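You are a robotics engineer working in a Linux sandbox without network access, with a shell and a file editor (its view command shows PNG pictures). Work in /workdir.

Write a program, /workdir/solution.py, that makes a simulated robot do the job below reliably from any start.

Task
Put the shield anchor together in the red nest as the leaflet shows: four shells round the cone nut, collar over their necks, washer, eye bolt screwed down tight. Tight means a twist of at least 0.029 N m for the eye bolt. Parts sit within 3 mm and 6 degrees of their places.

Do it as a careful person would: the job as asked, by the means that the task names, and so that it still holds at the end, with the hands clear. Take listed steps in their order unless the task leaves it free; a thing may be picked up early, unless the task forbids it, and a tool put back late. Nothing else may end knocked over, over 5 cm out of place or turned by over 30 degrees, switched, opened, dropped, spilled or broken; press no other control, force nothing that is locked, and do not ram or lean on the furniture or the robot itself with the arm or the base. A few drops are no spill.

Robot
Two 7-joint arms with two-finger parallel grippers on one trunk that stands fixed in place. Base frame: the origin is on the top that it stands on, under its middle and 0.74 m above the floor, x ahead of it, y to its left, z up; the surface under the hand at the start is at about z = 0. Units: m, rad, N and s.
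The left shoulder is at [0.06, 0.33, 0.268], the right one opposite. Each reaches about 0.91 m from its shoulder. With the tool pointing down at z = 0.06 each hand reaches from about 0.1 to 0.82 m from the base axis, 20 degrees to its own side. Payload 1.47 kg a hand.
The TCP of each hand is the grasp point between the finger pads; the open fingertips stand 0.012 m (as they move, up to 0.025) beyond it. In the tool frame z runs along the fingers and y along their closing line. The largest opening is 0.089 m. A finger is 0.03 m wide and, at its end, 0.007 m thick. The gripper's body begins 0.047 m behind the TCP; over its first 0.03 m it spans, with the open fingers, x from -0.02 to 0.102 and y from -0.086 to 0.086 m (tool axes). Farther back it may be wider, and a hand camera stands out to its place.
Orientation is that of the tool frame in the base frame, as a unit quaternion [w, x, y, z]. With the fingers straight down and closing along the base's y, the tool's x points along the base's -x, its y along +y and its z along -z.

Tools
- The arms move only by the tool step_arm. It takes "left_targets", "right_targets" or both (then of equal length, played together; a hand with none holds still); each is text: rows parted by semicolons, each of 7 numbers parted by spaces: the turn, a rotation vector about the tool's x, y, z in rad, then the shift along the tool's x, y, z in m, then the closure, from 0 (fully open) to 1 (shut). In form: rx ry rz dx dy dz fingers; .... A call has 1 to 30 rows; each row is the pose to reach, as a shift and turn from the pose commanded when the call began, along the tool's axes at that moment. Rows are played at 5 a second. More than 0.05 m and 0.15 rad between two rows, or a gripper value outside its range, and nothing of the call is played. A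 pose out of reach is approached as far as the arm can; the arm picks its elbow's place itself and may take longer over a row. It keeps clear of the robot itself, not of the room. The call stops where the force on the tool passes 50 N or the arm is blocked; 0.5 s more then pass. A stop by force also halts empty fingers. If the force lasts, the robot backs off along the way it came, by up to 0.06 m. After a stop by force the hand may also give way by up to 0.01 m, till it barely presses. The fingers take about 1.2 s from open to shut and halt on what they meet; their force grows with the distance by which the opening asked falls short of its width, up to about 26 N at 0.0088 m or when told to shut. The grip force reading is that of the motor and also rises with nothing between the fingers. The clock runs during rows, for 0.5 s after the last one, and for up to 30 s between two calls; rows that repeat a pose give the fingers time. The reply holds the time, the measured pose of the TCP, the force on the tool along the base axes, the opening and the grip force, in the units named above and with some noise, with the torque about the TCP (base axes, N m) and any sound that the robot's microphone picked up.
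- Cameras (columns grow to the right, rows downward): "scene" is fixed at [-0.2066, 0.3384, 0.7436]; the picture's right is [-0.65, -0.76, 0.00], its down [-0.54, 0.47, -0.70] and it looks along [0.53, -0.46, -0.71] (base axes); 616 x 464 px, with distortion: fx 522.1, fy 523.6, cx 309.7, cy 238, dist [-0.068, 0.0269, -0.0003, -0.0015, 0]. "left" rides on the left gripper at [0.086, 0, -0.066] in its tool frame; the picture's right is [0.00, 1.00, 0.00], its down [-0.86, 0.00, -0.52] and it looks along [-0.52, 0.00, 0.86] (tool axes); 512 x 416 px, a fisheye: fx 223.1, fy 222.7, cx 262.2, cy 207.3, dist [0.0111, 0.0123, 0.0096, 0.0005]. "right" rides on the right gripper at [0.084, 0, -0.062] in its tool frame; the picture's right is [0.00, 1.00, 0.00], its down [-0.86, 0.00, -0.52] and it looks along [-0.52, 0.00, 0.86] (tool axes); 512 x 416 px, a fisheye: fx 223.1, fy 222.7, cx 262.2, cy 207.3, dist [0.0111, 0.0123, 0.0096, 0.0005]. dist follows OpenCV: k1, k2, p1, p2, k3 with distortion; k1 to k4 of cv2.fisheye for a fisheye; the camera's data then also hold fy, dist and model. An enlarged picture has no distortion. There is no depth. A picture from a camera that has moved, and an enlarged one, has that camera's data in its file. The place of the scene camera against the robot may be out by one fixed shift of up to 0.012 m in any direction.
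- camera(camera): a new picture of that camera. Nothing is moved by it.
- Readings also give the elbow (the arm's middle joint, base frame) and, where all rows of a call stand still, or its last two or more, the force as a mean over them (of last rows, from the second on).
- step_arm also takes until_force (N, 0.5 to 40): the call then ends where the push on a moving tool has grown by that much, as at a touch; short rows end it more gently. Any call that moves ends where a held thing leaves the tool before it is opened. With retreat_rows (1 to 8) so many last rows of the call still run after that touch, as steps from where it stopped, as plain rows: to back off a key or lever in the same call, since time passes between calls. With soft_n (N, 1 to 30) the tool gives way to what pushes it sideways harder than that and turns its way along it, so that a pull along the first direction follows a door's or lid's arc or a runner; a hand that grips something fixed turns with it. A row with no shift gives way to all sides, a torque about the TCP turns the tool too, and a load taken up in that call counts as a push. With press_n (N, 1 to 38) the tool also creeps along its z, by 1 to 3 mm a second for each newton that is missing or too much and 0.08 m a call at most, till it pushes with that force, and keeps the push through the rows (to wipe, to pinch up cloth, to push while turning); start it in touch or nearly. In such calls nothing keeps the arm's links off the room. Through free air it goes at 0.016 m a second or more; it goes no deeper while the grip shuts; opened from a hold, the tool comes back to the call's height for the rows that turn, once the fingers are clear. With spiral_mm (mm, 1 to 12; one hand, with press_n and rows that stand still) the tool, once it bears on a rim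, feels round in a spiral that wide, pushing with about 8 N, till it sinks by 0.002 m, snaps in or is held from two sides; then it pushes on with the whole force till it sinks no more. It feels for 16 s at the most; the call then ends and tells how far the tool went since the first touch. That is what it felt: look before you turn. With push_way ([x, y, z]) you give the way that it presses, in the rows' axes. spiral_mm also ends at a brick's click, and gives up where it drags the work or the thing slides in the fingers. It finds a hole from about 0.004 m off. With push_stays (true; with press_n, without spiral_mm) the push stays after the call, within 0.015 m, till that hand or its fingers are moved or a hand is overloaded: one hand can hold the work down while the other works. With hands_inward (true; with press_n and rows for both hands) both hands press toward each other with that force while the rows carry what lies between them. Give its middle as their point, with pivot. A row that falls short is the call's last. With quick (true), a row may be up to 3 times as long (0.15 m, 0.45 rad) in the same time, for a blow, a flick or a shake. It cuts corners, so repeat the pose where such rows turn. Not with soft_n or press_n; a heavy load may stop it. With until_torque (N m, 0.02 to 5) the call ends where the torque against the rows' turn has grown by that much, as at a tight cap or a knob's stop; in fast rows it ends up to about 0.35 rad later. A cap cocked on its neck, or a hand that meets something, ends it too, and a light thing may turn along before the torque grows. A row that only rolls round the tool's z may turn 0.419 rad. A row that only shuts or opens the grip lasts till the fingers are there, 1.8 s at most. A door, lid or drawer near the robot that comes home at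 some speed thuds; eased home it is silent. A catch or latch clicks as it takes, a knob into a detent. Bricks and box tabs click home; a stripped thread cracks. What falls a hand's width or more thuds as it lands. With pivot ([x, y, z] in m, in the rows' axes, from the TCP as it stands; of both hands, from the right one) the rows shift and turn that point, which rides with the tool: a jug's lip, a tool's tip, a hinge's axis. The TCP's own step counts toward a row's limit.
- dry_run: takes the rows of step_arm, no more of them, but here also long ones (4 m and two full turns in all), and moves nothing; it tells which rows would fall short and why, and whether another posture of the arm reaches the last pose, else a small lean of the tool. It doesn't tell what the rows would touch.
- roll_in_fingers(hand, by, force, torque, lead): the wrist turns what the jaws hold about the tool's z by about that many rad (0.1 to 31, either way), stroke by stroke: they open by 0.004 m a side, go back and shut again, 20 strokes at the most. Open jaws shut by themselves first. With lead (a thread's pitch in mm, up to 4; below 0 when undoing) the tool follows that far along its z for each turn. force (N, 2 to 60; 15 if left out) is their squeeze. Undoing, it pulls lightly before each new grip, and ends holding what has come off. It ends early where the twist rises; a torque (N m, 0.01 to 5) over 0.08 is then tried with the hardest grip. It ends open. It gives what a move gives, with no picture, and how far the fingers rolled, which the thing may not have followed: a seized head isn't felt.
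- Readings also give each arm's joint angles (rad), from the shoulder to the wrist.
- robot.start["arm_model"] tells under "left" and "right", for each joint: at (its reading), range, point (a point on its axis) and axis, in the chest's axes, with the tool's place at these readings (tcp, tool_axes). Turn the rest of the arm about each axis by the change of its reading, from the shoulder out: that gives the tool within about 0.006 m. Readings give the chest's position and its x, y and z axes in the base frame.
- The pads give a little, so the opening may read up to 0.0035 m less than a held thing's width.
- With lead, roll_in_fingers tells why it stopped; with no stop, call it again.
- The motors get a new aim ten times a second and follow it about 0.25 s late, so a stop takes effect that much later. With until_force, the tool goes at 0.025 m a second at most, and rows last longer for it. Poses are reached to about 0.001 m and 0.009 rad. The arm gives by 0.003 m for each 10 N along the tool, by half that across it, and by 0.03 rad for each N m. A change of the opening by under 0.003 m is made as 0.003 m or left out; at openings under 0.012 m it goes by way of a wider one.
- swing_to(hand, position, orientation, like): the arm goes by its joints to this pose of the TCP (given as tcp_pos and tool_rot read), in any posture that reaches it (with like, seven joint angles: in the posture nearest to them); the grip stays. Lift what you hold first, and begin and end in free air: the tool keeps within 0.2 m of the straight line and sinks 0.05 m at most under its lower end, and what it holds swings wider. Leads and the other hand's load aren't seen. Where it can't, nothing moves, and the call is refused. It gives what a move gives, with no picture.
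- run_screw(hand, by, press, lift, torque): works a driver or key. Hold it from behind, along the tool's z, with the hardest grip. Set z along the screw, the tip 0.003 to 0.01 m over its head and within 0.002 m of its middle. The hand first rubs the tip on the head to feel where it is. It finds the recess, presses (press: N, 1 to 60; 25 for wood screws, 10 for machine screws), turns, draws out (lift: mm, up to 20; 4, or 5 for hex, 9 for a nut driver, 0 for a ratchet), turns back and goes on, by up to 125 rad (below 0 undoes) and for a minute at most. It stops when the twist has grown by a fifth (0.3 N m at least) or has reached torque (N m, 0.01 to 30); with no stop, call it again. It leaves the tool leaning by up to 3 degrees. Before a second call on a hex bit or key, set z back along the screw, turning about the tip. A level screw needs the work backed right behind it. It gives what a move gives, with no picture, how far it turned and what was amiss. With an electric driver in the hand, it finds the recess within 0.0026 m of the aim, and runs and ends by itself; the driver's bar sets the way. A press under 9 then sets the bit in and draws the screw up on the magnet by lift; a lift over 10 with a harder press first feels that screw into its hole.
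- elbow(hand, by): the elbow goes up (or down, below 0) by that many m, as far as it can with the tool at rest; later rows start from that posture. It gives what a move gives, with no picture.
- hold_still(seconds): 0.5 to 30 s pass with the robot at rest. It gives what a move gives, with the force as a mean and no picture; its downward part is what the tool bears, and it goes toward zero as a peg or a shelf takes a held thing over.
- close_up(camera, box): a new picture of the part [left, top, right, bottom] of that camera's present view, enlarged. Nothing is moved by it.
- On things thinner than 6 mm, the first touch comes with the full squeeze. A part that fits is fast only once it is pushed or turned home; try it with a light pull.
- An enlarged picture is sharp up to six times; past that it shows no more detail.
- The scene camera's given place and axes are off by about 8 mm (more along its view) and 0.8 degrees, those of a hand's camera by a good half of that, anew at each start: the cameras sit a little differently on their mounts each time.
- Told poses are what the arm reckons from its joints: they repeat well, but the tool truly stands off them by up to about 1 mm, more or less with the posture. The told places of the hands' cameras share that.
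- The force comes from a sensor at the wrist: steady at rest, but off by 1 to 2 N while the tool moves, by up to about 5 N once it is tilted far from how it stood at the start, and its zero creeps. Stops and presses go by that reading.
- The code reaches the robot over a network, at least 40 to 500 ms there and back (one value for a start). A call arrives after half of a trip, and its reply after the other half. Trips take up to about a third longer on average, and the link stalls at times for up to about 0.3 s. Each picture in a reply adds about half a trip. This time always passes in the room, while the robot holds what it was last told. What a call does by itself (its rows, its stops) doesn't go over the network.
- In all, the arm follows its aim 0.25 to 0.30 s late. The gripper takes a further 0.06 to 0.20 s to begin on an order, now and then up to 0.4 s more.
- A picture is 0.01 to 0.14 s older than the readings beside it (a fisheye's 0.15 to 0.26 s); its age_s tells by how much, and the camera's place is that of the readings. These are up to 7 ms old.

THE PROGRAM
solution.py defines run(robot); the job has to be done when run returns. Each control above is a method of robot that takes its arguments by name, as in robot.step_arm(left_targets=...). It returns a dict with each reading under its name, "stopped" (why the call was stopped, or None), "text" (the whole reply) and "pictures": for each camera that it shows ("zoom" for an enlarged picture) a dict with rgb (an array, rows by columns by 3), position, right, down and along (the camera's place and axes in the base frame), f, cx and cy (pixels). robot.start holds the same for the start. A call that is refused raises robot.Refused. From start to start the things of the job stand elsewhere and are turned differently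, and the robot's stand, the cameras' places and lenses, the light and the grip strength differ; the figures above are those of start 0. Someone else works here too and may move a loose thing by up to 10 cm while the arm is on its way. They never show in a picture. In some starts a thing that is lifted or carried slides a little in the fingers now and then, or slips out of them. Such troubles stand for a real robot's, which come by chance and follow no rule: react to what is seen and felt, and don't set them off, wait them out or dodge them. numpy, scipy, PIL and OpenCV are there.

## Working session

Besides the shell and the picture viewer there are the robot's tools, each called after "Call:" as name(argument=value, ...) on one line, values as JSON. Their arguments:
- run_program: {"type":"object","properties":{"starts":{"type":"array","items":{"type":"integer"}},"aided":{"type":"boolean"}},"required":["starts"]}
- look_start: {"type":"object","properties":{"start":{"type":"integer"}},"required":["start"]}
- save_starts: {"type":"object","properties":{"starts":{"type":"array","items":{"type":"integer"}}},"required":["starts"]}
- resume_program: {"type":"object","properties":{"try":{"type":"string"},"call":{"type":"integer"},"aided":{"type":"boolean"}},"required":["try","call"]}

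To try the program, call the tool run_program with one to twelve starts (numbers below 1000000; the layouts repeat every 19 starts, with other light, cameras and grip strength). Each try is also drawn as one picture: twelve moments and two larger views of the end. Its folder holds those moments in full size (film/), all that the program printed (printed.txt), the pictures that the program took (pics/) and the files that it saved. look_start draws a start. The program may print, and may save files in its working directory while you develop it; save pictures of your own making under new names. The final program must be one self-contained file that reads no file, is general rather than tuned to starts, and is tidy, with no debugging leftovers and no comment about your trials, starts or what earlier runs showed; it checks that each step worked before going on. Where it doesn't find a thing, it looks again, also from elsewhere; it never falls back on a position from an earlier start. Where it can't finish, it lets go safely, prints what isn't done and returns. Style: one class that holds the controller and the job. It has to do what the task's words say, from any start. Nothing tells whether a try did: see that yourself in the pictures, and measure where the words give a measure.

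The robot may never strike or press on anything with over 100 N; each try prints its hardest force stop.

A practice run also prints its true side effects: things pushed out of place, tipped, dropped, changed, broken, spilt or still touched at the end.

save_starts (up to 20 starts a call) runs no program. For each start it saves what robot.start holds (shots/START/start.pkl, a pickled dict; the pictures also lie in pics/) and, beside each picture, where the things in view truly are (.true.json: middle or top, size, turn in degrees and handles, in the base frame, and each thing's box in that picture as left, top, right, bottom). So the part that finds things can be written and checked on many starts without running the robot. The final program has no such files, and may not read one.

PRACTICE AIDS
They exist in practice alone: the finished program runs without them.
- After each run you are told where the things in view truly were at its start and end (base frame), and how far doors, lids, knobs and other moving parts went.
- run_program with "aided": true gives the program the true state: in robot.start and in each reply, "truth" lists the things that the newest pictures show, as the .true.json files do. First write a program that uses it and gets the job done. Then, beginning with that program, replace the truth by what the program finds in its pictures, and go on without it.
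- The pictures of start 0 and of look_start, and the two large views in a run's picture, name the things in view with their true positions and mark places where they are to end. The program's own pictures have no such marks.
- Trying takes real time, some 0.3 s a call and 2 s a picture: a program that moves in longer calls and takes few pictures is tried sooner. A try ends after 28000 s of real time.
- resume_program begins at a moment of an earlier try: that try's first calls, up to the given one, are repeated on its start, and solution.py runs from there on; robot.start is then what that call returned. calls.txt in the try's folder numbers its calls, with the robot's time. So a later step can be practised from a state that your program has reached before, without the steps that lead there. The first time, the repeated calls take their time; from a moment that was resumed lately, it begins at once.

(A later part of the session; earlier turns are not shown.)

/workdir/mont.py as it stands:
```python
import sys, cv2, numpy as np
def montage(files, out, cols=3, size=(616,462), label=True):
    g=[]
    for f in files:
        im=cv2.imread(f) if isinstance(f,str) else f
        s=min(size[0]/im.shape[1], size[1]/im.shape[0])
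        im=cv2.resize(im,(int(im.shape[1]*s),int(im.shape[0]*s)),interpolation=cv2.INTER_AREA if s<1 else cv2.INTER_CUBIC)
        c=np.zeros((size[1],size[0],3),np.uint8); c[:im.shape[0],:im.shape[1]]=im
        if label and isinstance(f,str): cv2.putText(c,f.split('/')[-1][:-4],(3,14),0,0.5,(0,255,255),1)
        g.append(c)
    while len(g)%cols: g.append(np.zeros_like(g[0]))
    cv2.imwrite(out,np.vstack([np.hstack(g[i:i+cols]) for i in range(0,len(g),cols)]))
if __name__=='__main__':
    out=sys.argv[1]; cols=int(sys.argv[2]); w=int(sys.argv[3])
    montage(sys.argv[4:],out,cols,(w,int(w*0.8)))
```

Call:
run_program(starts=[164,165,166,167,168,169,170,171,172,173,174,175])

```text
start 164: the program ran to its end; ended at 1384 s after 762 calls; force stops 0; side effects: none; picture: runs/041_start164/film.png
truly, at the start (base frame, m): cone nut middle [0.348, 0.066, 0.018], turned -33.0 degrees; shield shell middle [0.174, 0.181, 0.06], turned -151.0 degrees; shield shell middle [0.204, 0.125, 0.06], turned -151.0 degrees; shield shell middle [0.234, 0.214, 0.06], turned -151.0 degrees; shield shell middle [0.264, 0.158, 0.06], turned -151.0 degrees; shield collar middle [0.072, -0.069, 0.006], turned 122.0 degrees; thick washer middle [0.304, -0.206, 0.025], turned -90.0 degrees; eye bolt middle [0.237, -0.026, 0.018], turned 58.0 degrees; shield anchor leaflet middle [0.533, -0.008, 0.133], turned -90.0 degrees; eye bolt holder middle [0.341, -0.172, 0.029], turned -90.0 degrees; shell holder middle [0.219, 0.169, 0.019], turned -61.0 degrees
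truly, at the end (base frame, m): cone nut middle [0.265, 0.045, 0.03], turned 134.0 degrees; shield shell middle [0.274, 0.045, 0.063], turned 0.0 degrees; shield shell middle [0.265, 0.036, 0.063], turned -90.0 degrees; shield shell middle [0.255, 0.045, 0.063], turned 179.0 degrees; shield shell middle [0.265, 0.055, 0.063], turned 91.0 degrees; shield collar middle [0.265, 0.045, 0.105], turned -57.0 degrees; thick washer middle [0.265, 0.045, 0.112], turned 10.0 degrees; eye bolt middle [0.265, 0.045, 0.107], turned 87.0 degrees; eye bolt holder middle [0.341, -0.172, 0.029], turned -90.0 degrees; shell holder middle [0.219, 0.17, 0.019], turned -62.0 degrees; folded red t-shirt middle [0.209, -0.742, 0.029], turned -89.0 degrees
Trying again, since the shell 1 slipped out of the left hand.
Trying again, since the shell 3 slipped out of the right hand.
Trying again, since the shell 3 slipped out of the left hand.
The shield anchor is together and its eye bolt is tight.

start 165: the program ran to its end; ended at 1168 s after 616 calls; force stops 0; side effects: none; picture: runs/041_start165/film.png
truly, at the start (base frame, m): cone nut middle [0.342, 0.027, 0.018], turned 34.0 degrees; shield shell middle [0.142, 0.173, 0.06], turned -172.0 degrees; shield shell middle [0.151, 0.109, 0.06], turned -172.0 degrees; shield shell middle [0.21, 0.182, 0.06], turned -172.0 degrees; shield shell middle [0.219, 0.119, 0.06], turned -172.0 degrees; shield collar middle [0.194, 0.01, 0.01], turned 8.0 degrees; thick washer middle [0.197, -0.303, 0.025], turned -100.0 degrees; eye bolt middle [0.346, -0.329, 0.017], turned 25.0 degrees; shield anchor leaflet middle [0.514, -0.155, 0.133], turned -90.0 degrees; eye bolt holder middle [0.238, -0.275, 0.029],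 turned -100.0 degrees; shell holder middle [0.18, 0.146, 0.019], turned -82.0 degrees
truly, at the end (base frame, m): cone nut middle [0.215, -0.055, 0.03], turned 63.0 degrees; shield shell middle [0.225, -0.055, 0.063], turned 3.0 degrees; shield shell middle [0.215, -0.065, 0.063], turned -89.0 degrees; shield shell middle [0.206, -0.055, 0.063], turned -180.0 degrees; shield shell middle [0.215, -0.045, 0.063], turned 92.0 degrees; shield collar middle [0.215, -0.055, 0.105], turned -35.0 degrees; thick washer middle [0.215, -0.054, 0.112], turned -16.0 degrees; eye bolt middle [0.215, -0.055, 0.107], turned -89.0 degrees; eye bolt holder middle [0.238, -0.275, 0.029], turned -100.0 degrees; shield anchor leaflet middle [0.514, -0.155, 0.133], turned -90.0 degrees; shell holder middle [0.18, 0.143, 0.019], turned -80.0 degrees
Trying again, since the cone nut is not where it was.
The shield anchor is together and its eye bolt is tight.

start 166: the program ran to its end; ended at 941 s after 561 calls; force stops 0; side effects: none; picture: runs/041_start166/film.png
truly, at the start (base frame, m): cone nut middle [0.389, 0.004, 0.018], turned 145.0 degrees; shield shell middle [0.275, 0.293, 0.06], turned 171.0 degrees; shield shell middle [0.265, 0.23, 0.06], turned 171.0 degrees; shield shell middle [0.342, 0.283, 0.06], turned 171.0 degrees; shield shell middle [0.333, 0.219, 0.06], turned 171.0 degrees; shield collar middle [0.325, 0.019, 0.006], turned 68.0 degrees; thick washer middle [0.27, -0.143, 0.025], turned -108.0 degrees; eye bolt middle [0.164, 0.122, 0.018], turned -21.0 degrees; shield anchor leaflet middle [0.537, -0.015, 0.133], turned -88.0 degrees; eye bolt holder middle [0.315, -0.122, 0.029], turned -108.0 degrees; shell holder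 middle [0.304, 0.256, 0.019], turned -99.0 degrees
truly, at the end (base frame, m): cone nut middle [0.265, 0.095, 0.03], turned -37.0 degrees; shield shell middle [0.255, 0.096, 0.063], turned 179.0 degrees; shield shell middle [0.274, 0.095, 0.063], turned 0.0 degrees; shield shell middle [0.265, 0.105, 0.063], turned 89.0 degrees; shield shell middle [0.265, 0.086, 0.063], turned -88.0 degrees; shield collar middle [0.265, 0.096, 0.105], turned -143.0 degrees; thick washer middle [0.265, 0.096, 0.112], turned 59.0 degrees; eye bolt middle [0.265, 0.095, 0.107], turned 86.0 degrees; shell holder middle [0.304, 0.256, 0.019], turned -99.0 degrees; eye bolt holder middle [0.315, -0.122, 0.029], turned -108.0 degrees; folded red t-shirt middle [0.209, -0.692, 0.029], turned -89.0 degrees; folded red t-shirt middle [0.216, -0.689, 0.009], turned -91.0 degrees
The shield anchor is together and its eye bolt is tight.

start 167: the program ran to its end; ended at 1191 s after 694 calls; force stops 0; side effects: none; picture: runs/041_start167/film.png
truly, at the start (base frame, m): cone nut middle [0.329, 0.137, 0.011], turned -16.0 degrees; shield shell middle [0.186, 0.232, 0.06], turned -173.0 degrees; shield shell middle [0.194, 0.169, 0.06], turned -173.0 degrees; shield shell middle [0.254, 0.24, 0.06], turned -173.0 degrees; shield shell middle [0.262, 0.177, 0.06], turned -173.0 degrees; shield collar middle [0.345, -0.145, 0.006], turned 72.0 degrees; thick washer middle [0.178, -0.156, 0.025], turned -108.0 degrees; eye bolt middle [0.156, -0.056, 0.017], turned 31.0 degrees; shield anchor leaflet middle [0.575, -0.152, 0.133], turned -88.0 degrees; eye bolt holder middle [0.223, -0.134, 0.029], turned -108.0 degrees; shell holder middle [0.224, 0.205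, 0.019], turned -83.0 degrees
truly, at the end (base frame, m): cone nut middle [0.315, -0.005, 0.03], turned 87.0 degrees; shield shell middle [0.315, 0.005, 0.063], turned 92.0 degrees; shield shell middle [0.305, -0.004, 0.063], turned 178.0 degrees; shield shell middle [0.324, -0.005, 0.063], turned -1.0 degrees; shield shell middle [0.315, -0.014, 0.063], turned -91.0 degrees; shield collar middle [0.315, -0.005, 0.105], turned 144.0 degrees; thick washer middle [0.314, -0.005, 0.112], turned 75.0 degrees; eye bolt middle [0.315, -0.005, 0.107], turned 88.0 degrees; shell holder middle [0.224, 0.201, 0.019], turned -82.0 degrees; eye bolt holder middle [0.223, -0.134, 0.029], turned -108.0 degrees; shield anchor leaflet middle [0.575, -0.152, 0.133], turned -88.0 degrees
Trying again, since the shell 1 slipped out of the left hand.
The shield anchor is together and its eye bolt is tight.

start 168: the program ran to its end; ended at 1101 s after 569 calls; force stops 0; side effects: none; picture: runs/041_start168/film.png
truly, at the start (base frame, m): cone nut middle [0.34, -0.053, 0.018], turned 89.0 degrees; shield shell middle [0.284, 0.294, 0.06], turned 175.0 degrees; shield shell middle [0.278, 0.23, 0.06], turned 175.0 degrees; shield shell middle [0.352, 0.287, 0.06], turned 175.0 degrees; shield shell middle [0.346, 0.223, 0.06], turned 175.0 degrees; shield collar middle [0.126, 0.176, 0.006], turned 63.0 degrees; thick washer middle [0.267, -0.194, 0.025], turned -107.0 degrees; eye bolt middle [0.212, -0.084, 0.018], turned -87.0 degrees; shield anchor leaflet middle [0.511, -0.022, 0.133], turned -92.0 degrees; shell holder middle [0.315, 0.259, 0.019], turned -95.0 degrees; eye bolt holder middle [0.311, -0.171, 0.029], turned -107.0 degrees
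truly, at the end (base frame, m): cone nut middle [0.215, 0.095, 0.03], turned 134.0 degrees; shield shell middle [0.225, 0.095, 0.063], turned 2.0 degrees; shield shell middle [0.215, 0.085, 0.063], turned -90.0 degrees; shield shell middle [0.206, 0.095, 0.063], turned -179.0 degrees; shield shell middle [0.215, 0.104, 0.063], turned 90.0 degrees; shield collar middle [0.215, 0.095, 0.105], turned -117.0 degrees; thick washer middle [0.215, 0.095, 0.112], turned -1.0 degrees; eye bolt middle [0.215, 0.095, 0.107], turned 93.0 degrees; shell holder middle [0.314, 0.259, 0.019], turned -96.0 degrees; eye bolt holder middle [0.311, -0.171, 0.029], turned -107.0 degrees; folded red t-shirt middle [0.159, -0.692, 0.029], turned -89.0 degrees; folded red t-shirt middle [0.166, -0.689, 0.009], turned -91.0 degrees
The shield anchor is together and its eye bolt is tight.

start 169: the program ran to its end; ended at 962 s after 558 calls; force stops 0; side effects: none; picture: runs/041_start169/film.png
truly, at the start (base frame, m): cone nut middle [0.161, 0.097, 0.018], turned 160.0 degrees; shield shell middle [0.294, 0.364, 0.06], turned -166.0 degrees; shield shell middle [0.31, 0.302, 0.06], turned -166.0 degrees; shield shell middle [0.36, 0.38, 0.06], turned -166.0 degrees; shield shell middle [0.376, 0.318, 0.06], turned -166.0 degrees; shield collar middle [0.083, 0.016, 0.006], turned 13.0 degrees; thick washer middle [0.245, -0.053, 0.025], turned -81.0 degrees; eye bolt middle [0.351, -0.103, 0.018], turned 101.0 degrees; shield anchor leaflet middle [0.553, -0.009, 0.133], turned -87.0 degrees; eye bolt holder middle [0.275, -0.014, 0.029], turned -81.0 degrees; shell holder middle [0.335, 0.341, 0.019], turned -76.0 degrees
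truly, at the end (base frame, m): cone nut middle [0.265, 0.145, 0.03], turned 154.0 degrees; shield shell middle [0.275, 0.145, 0.063], turned 1.0 degrees; shield shell middle [0.265, 0.135, 0.063], turned -89.0 degrees; shield shell middle [0.256, 0.145, 0.063], turned 179.0 degrees; shield shell middle [0.265, 0.154, 0.063], turned 89.0 degrees; shield collar middle [0.265, 0.144, 0.105], turned 86.0 degrees; thick washer middle [0.265, 0.144, 0.112], turned 85.0 degrees; eye bolt middle [0.265, 0.145, 0.107], turned -86.0 degrees; shell holder middle [0.334, 0.341, 0.019], turned -76.0 degrees; folded red t-shirt middle [0.209, -0.642, 0.029], turned -89.0 degrees; folded red t-shirt middle [0.216, -0.639, 0.009], turned -91.0 degrees
The shield anchor is together and its eye bolt is tight.

start 170: the program ran to its end; ended at 1063 s after 553 calls; force stops 0; side effects: none; picture: runs/041_start170/film.png
truly, at the start (base frame, m): cone nut middle [0.177, -0.307, 0.018], turned 158.0 degrees; shield shell middle [0.253, 0.237, 0.06], turned 157.0 degrees; shield shell middle [0.227, 0.178, 0.06], turned 157.0 degrees; shield shell middle [0.315, 0.21, 0.06], turned 157.0 degrees; shield shell middle [0.29, 0.152, 0.06], turned 157.0 degrees; shield collar middle [0.243, -0.19, 0.006], turned -140.0 degrees; thick washer middle [0.089, -0.204, 0.025], turned -71.0 degrees; eye bolt middle [-0.03, -0.148, 0.018], turned -108.0 degrees; shield anchor leaflet middle [0.44, -0.114, 0.133], turned -88.0 degrees; eye bolt holder middle [0.112, -0.16, 0.029], turned -71.0 degrees; shell holder middle [0.271, 0.194, 0.019], turned -113.0 degrees
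truly, at the end (base frame, m): cone nut middle [0.165, -0.005, 0.03], turned -132.0 degrees; shield shell middle [0.156, -0.006, 0.063], turned -179.0 degrees; shield shell middle [0.165, -0.015, 0.063], turned -90.0 degrees; shield shell middle [0.165, 0.004, 0.063], turned 92.0 degrees; shield shell middle [0.175, -0.005, 0.063], turned 0.0 degrees; shield collar middle [0.165, -0.006, 0.105], turned -42.0 degrees; thick washer middle [0.165, -0.006, 0.112], turned 12.0 degrees; eye bolt middle [0.165, -0.005, 0.107], turned -93.0 degrees; shell holder middle [0.271, 0.195, 0.019], turned -113.0 degrees; shield anchor leaflet middle [0.44, -0.114, 0.133], turned -88.0 degrees; eye bolt holder middle [0.113, -0.16, 0.029], turned -71.0 degrees
The shield anchor is together and its eye bolt is tight.

start 171: the program ran to its end; ended at 1066 s after 561 calls; force stops 0; side effects: none; picture: runs/041_start171/film.png
truly, at the start (base frame, m): cone nut middle [0.356, 0.028, 0.018], turned 122.0 degrees; shield shell middle [0.215, 0.192, 0.06], turned 153.0 degrees; shield shell middle [0.186, 0.135, 0.06], turned 153.0 degrees; shield shell middle [0.275, 0.161, 0.06], turned 153.0 degrees; shield shell middle [0.246, 0.104, 0.06], turned 153.0 degrees; shield collar middle [0.273, -0.291, 0.006], turned 164.0 degrees; thick washer middle [0.188, -0.175, 0.025], turned -109.0 degrees; eye bolt middle [0.338, -0.046, 0.018], turned -61.0 degrees; shield anchor leaflet middle [0.542, -0.075, 0.133], turned -88.0 degrees; shell holder middle [0.23, 0.148, 0.019], turned -117.0 degrees; eye bolt holder middle [0.233, -0.154, 0.029], turned -109.0 degrees
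truly, at the end (base frame, m): cone nut middle [0.265, -0.005, 0.03], turned -68.0 degrees; shield shell middle [0.256, -0.005, 0.063], turned 179.0 degrees; shield shell middle [0.265, -0.015, 0.063], turned -89.0 degrees; shield shell middle [0.274, -0.005, 0.063], turned 1.0 degrees; shield shell middle [0.265, 0.004, 0.063], turned 91.0 degrees; shield collar middle [0.265, -0.005, 0.105], turned -66.0 degrees; thick washer middle [0.265, -0.005, 0.112], turned 49.0 degrees; eye bolt middle [0.265, -0.005, 0.107], turned 88.0 degrees; eye bolt holder middle [0.233, -0.154, 0.029], turned -109.0 degrees; shell holder middle [0.23, 0.148, 0.019], turned -117.0 degrees
The shield anchor is together and its eye bolt is tight.

start 172: the program ran to its end; ended at 1144 s after 694 calls; force stops 0; side effects: none; picture: runs/041_start172/film.png
truly, at the start (base frame, m): cone nut middle [0.212, -0.008, 0.018], turned -147.0 degrees; shield shell middle [0.168, 0.205, 0.06], turned -169.0 degrees; shield shell middle [0.18, 0.142, 0.06], turned -169.0 degrees; shield shell middle [0.234, 0.217, 0.06], turned -169.0 degrees; shield shell middle [0.246, 0.155, 0.06], turned -169.0 degrees; shield collar middle [0.23, -0.26, 0.006], turned -143.0 degrees; thick washer middle [0.19, -0.15, 0.025], turned -95.0 degrees; eye bolt middle [0.445, -0.019, 0.018], turned 0.0 degrees; shield anchor leaflet middle [0.597, -0.058, 0.133], turned -90.0 degrees; eye bolt holder middle [0.228, -0.12, 0.029], turned -95.0 degrees; shell holder middle [0.207, 0.18, 0.019], turned -79.0 degrees
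truly, at the end (base frame, m): cone nut middle [0.315, -0.005, 0.03], turned 66.0 degrees; shield shell middle [0.325, -0.005, 0.063], turned 3.0 degrees; shield shell middle [0.316, -0.014, 0.063], turned -85.0 degrees; shield shell middle [0.306, -0.004, 0.063], turned 178.0 degrees; shield shell middle [0.316, 0.005, 0.063], turned 86.0 degrees; shield collar middle [0.316, -0.005, 0.105], turned 61.0 degrees; thick washer middle [0.316, -0.005, 0.112], turned 62.0 degrees; eye bolt middle [0.315, -0.005, 0.107], turned 95.0 degrees; shell holder middle [0.207, 0.178, 0.019], turned -78.0 degrees; eye bolt holder middle [0.228, -0.12, 0.029], turned -95.0 degrees
Trying again, since the shell 1 slipped out of the left hand.
Trying again, since the shell 1 slipped out of the right hand.
The shield anchor is together and its eye bolt is tight.

start 173: the program ran to its end; ended at 993 s after 563 calls; force stops 0; side effects: none; picture: runs/041_start173/film.png
truly, at the start (base frame, m): cone nut middle [0.393, 0.089, 0.018], turned -50.0 degrees; shield shell middle [0.269, 0.251, 0.06], turned -166.0 degrees; shield shell middle [0.284, 0.189, 0.06], turned -166.0 degrees; shield shell middle [0.334, 0.268, 0.06], turned -166.0 degrees; shield shell middle [0.35, 0.206, 0.06], turned -166.0 degrees; shield collar middle [0.22, -0.043, 0.006], turned -31.0 degrees; thick washer middle [0.358, -0.139, 0.025], turned -83.0 degrees; eye bolt middle [0.421, -0.2, 0.017], turned -73.0 degrees; eye bolt holder middle [0.39, -0.101, 0.029], turned -83.0 degrees; shell holder middle [0.309, 0.228, 0.019], turned -76.0 degrees; shield anchor leaflet middle [0.618, -0.03, 0.133], turned -91.0 degrees
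truly, at the end (base frame, m): cone nut middle [0.315, 0.045, 0.03], turned 102.0 degrees; shield shell middle [0.324, 0.045, 0.063], turned 3.0 degrees; shield shell middle [0.315, 0.036, 0.063], turned -89.0 degrees; shield shell middle [0.306, 0.045, 0.063], turned 180.0 degrees; shield shell middle [0.315, 0.054, 0.063], turned 91.0 degrees; shield collar middle [0.314, 0.045, 0.105], turned 161.0 degrees; thick washer middle [0.314, 0.045, 0.112], turned -39.0 degrees; eye bolt middle [0.315, 0.045, 0.107], turned 88.0 degrees; shell holder middle [0.309, 0.228, 0.019], turned -76.0 degrees; eye bolt holder middle [0.39, -0.101, 0.029], turned -83.0 degrees; folded red t-shirt middle [0.259, -0.742, 0.029], turned -89.0 degrees; folded red t-shirt middle [0.266, -0.739, 0.009], turned -91.0 degrees
The shield anchor is together and its eye bolt is tight.

start 174: the program ran to its end; ended at 1085 s after 550 calls; force stops 0; side effects: none; picture: runs/041_start174/film.png
truly, at the start (base frame, m): cone nut middle [0.372, 0.006, 0.018], turned 165.0 degrees; shield shell middle [0.355, 0.21, 0.06], turned 178.0 degrees; shield shell middle [0.353, 0.146, 0.06], turned 178.0 degrees; shield shell middle [0.423, 0.208, 0.06], turned 178.0 degrees; shield shell middle [0.421, 0.144, 0.06], turned 178.0 degrees; shield collar middle [0.279, -0.044, 0.006], turned 60.0 degrees; thick washer middle [0.253, -0.226, 0.025], turned -75.0 degrees; eye bolt middle [0.434, -0.203, 0.018], turned 1.0 degrees; shield anchor leaflet middle [0.611, 0.03, 0.133], turned -92.0 degrees; eye bolt holder middle [0.279, -0.184, 0.029], turned -75.0 degrees; shell holder middle [0.388, 0.177, 0.019], turned -92.0 degrees
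truly, at the end (base frame, m): cone nut middle [0.315, 0.045, 0.03], turned -64.0 degrees; shield shell middle [0.324, 0.045, 0.063], turned -3.0 degrees; shield shell middle [0.315, 0.036, 0.063], turned -90.0 degrees; shield shell middle [0.306, 0.046, 0.063], turned 180.0 degrees; shield shell middle [0.315, 0.055, 0.063], turned 89.0 degrees; shield collar middle [0.315, 0.046, 0.105], turned -66.0 degrees; thick washer middle [0.315, 0.046, 0.112], turned 74.0 degrees; eye bolt middle [0.315, 0.045, 0.107], turned 91.0 degrees; eye bolt holder middle [0.279, -0.184, 0.029], turned -75.0 degrees; shell holder middle [0.388, 0.177, 0.019], turned -92.0 degrees; folded red t-shirt middle [0.259, -0.742, 0.029], turned -89.0 degrees; folded red t-shirt middle [0.266, -0.739, 0.009], turned -91.0 degrees
The shield anchor is together and its eye bolt is tight.

start 175: the program ran to its end; ended at 1109 s after 636 calls; force stops 0; side effects: none; picture: runs/041_start175/film.png
truly, at the start (base frame, m): cone nut middle [0.4, -0.014, 0.018], turned -37.0 degrees; shield shell middle [0.356, 0.204, 0.06], turned 149.0 degrees; shield shell middle [0.324, 0.15, 0.06], turned 149.0 degrees; shield shell middle [0.415, 0.17, 0.06], turned 149.0 degrees; shield shell middle [0.382, 0.115, 0.06], turned 149.0 degrees; shield collar middle [0.098, -0.06, 0.006], turned 23.0 degrees; thick washer middle [0.185, -0.17, 0.025], turned -58.0 degrees; eye bolt middle [0.068, -0.132, 0.018], turned -132.0 degrees; shell holder middle [0.369, 0.16, 0.019], turned -121.0 degrees; eye bolt holder middle [0.198, -0.122, 0.029], turned -58.0 degrees; shield anchor leaflet middle [0.598, -0.036, 0.133], turned -85.0 degrees
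truly, at the end (base frame, m): cone nut middle [0.315, -0.005, 0.03], turned 49.0 degrees; shield shell middle [0.314, 0.005, 0.063], turned 93.0 degrees; shield shell middle [0.305, -0.004, 0.063], turned 178.0 degrees; shield shell middle [0.324, -0.004, 0.063], turned 3.0 degrees; shield shell middle [0.314, -0.014, 0.063], turned -94.0 degrees; shield collar middle [0.315, -0.004, 0.105], turned -143.0 degrees; thick washer middle [0.314, -0.005, 0.112], turned 65.0 degrees; eye bolt middle [0.315, -0.005, 0.107], turned -94.0 degrees; shell holder middle [0.369, 0.16, 0.019], turned -121.0 degrees; eye bolt holder middle [0.198, -0.122, 0.029], turned -58.0 degrees
Trying again, since the cone nut slipped out of the right hand.
The shield anchor is together and its eye bolt is tight.
```

```bash
cd /workdir && cmp solution.py solution_041.py && cmp solution.py runs/041_start175/solution.py && echo same && python mont.py v/a.png 4 400 $(for s in 164 165 166 167 168 169 170 171 172 173 174 175; do ls runs/041_start$s/pics/*_zoom.png | sort -t/ -k4 -n | tail -2 | head -1; done); cat runs/041_start*/printed.txt | sort | uniq -c
```

```text
same
     12 The shield anchor is together and its eye bolt is tight.
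      1 Trying again, since the cone nut is not where it was.
      1 Trying again, since the cone nut slipped out of the right hand.
      3 Trying again, since the shell 1 slipped out of the left hand.
      1 Trying again, since the shell 1 slipped out of the right hand.
      1 Trying again, since the shell 3 slipped out of the left hand.
      1 Trying again, since the shell 3 slipped out of the right hand.
```

View /workdir/v/a.png

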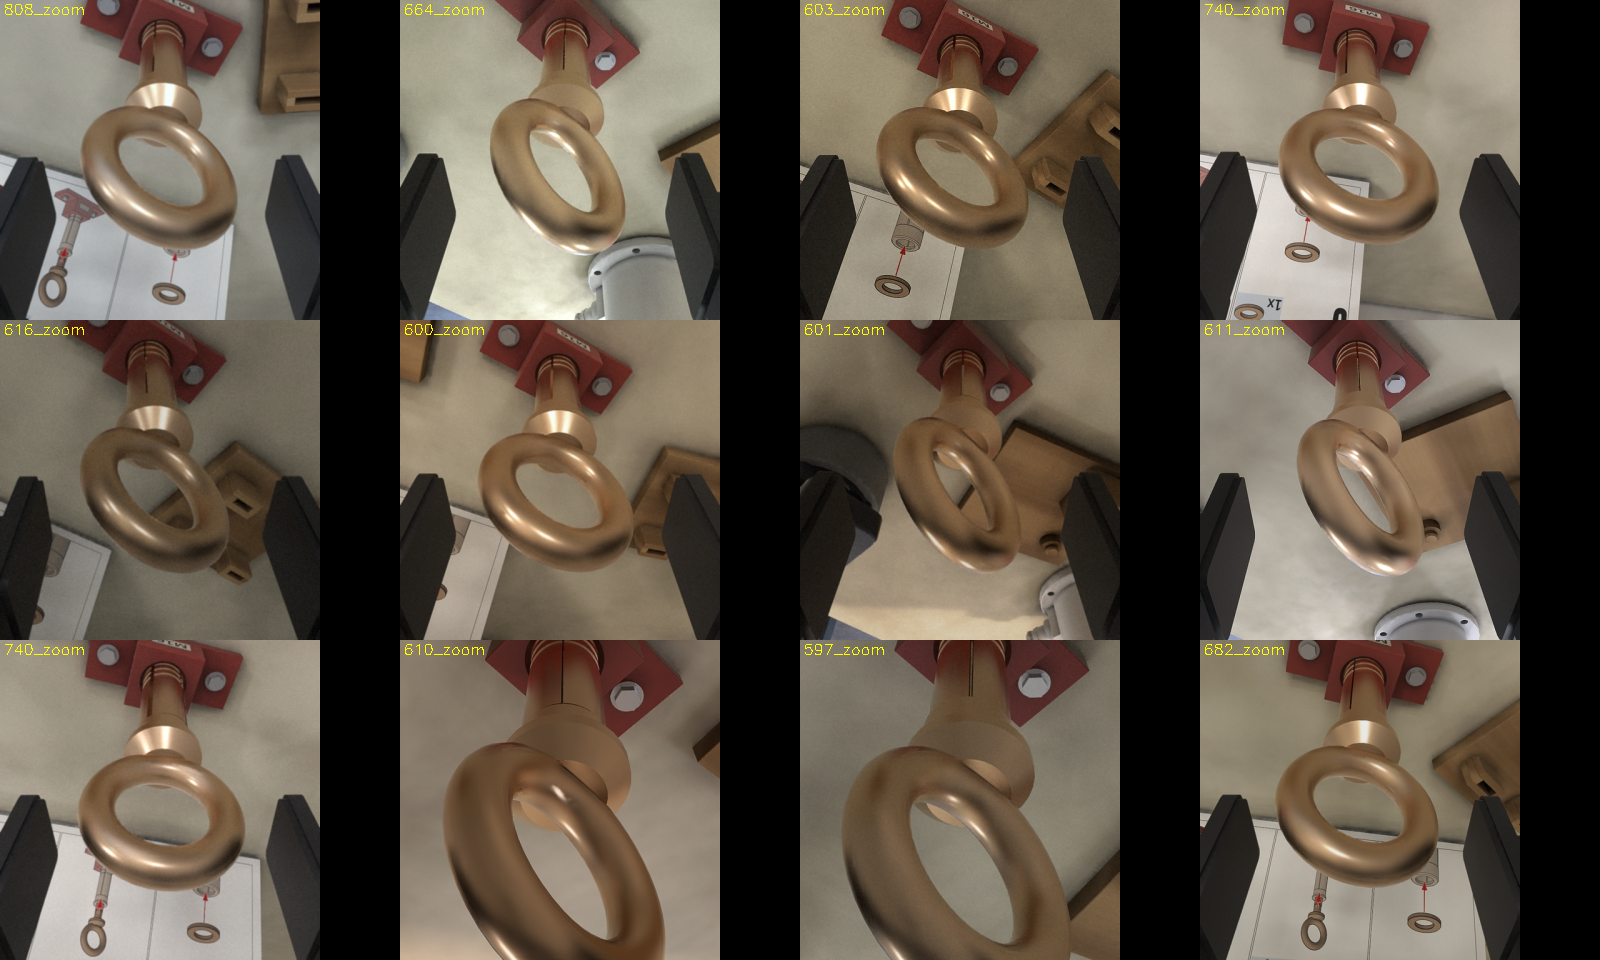

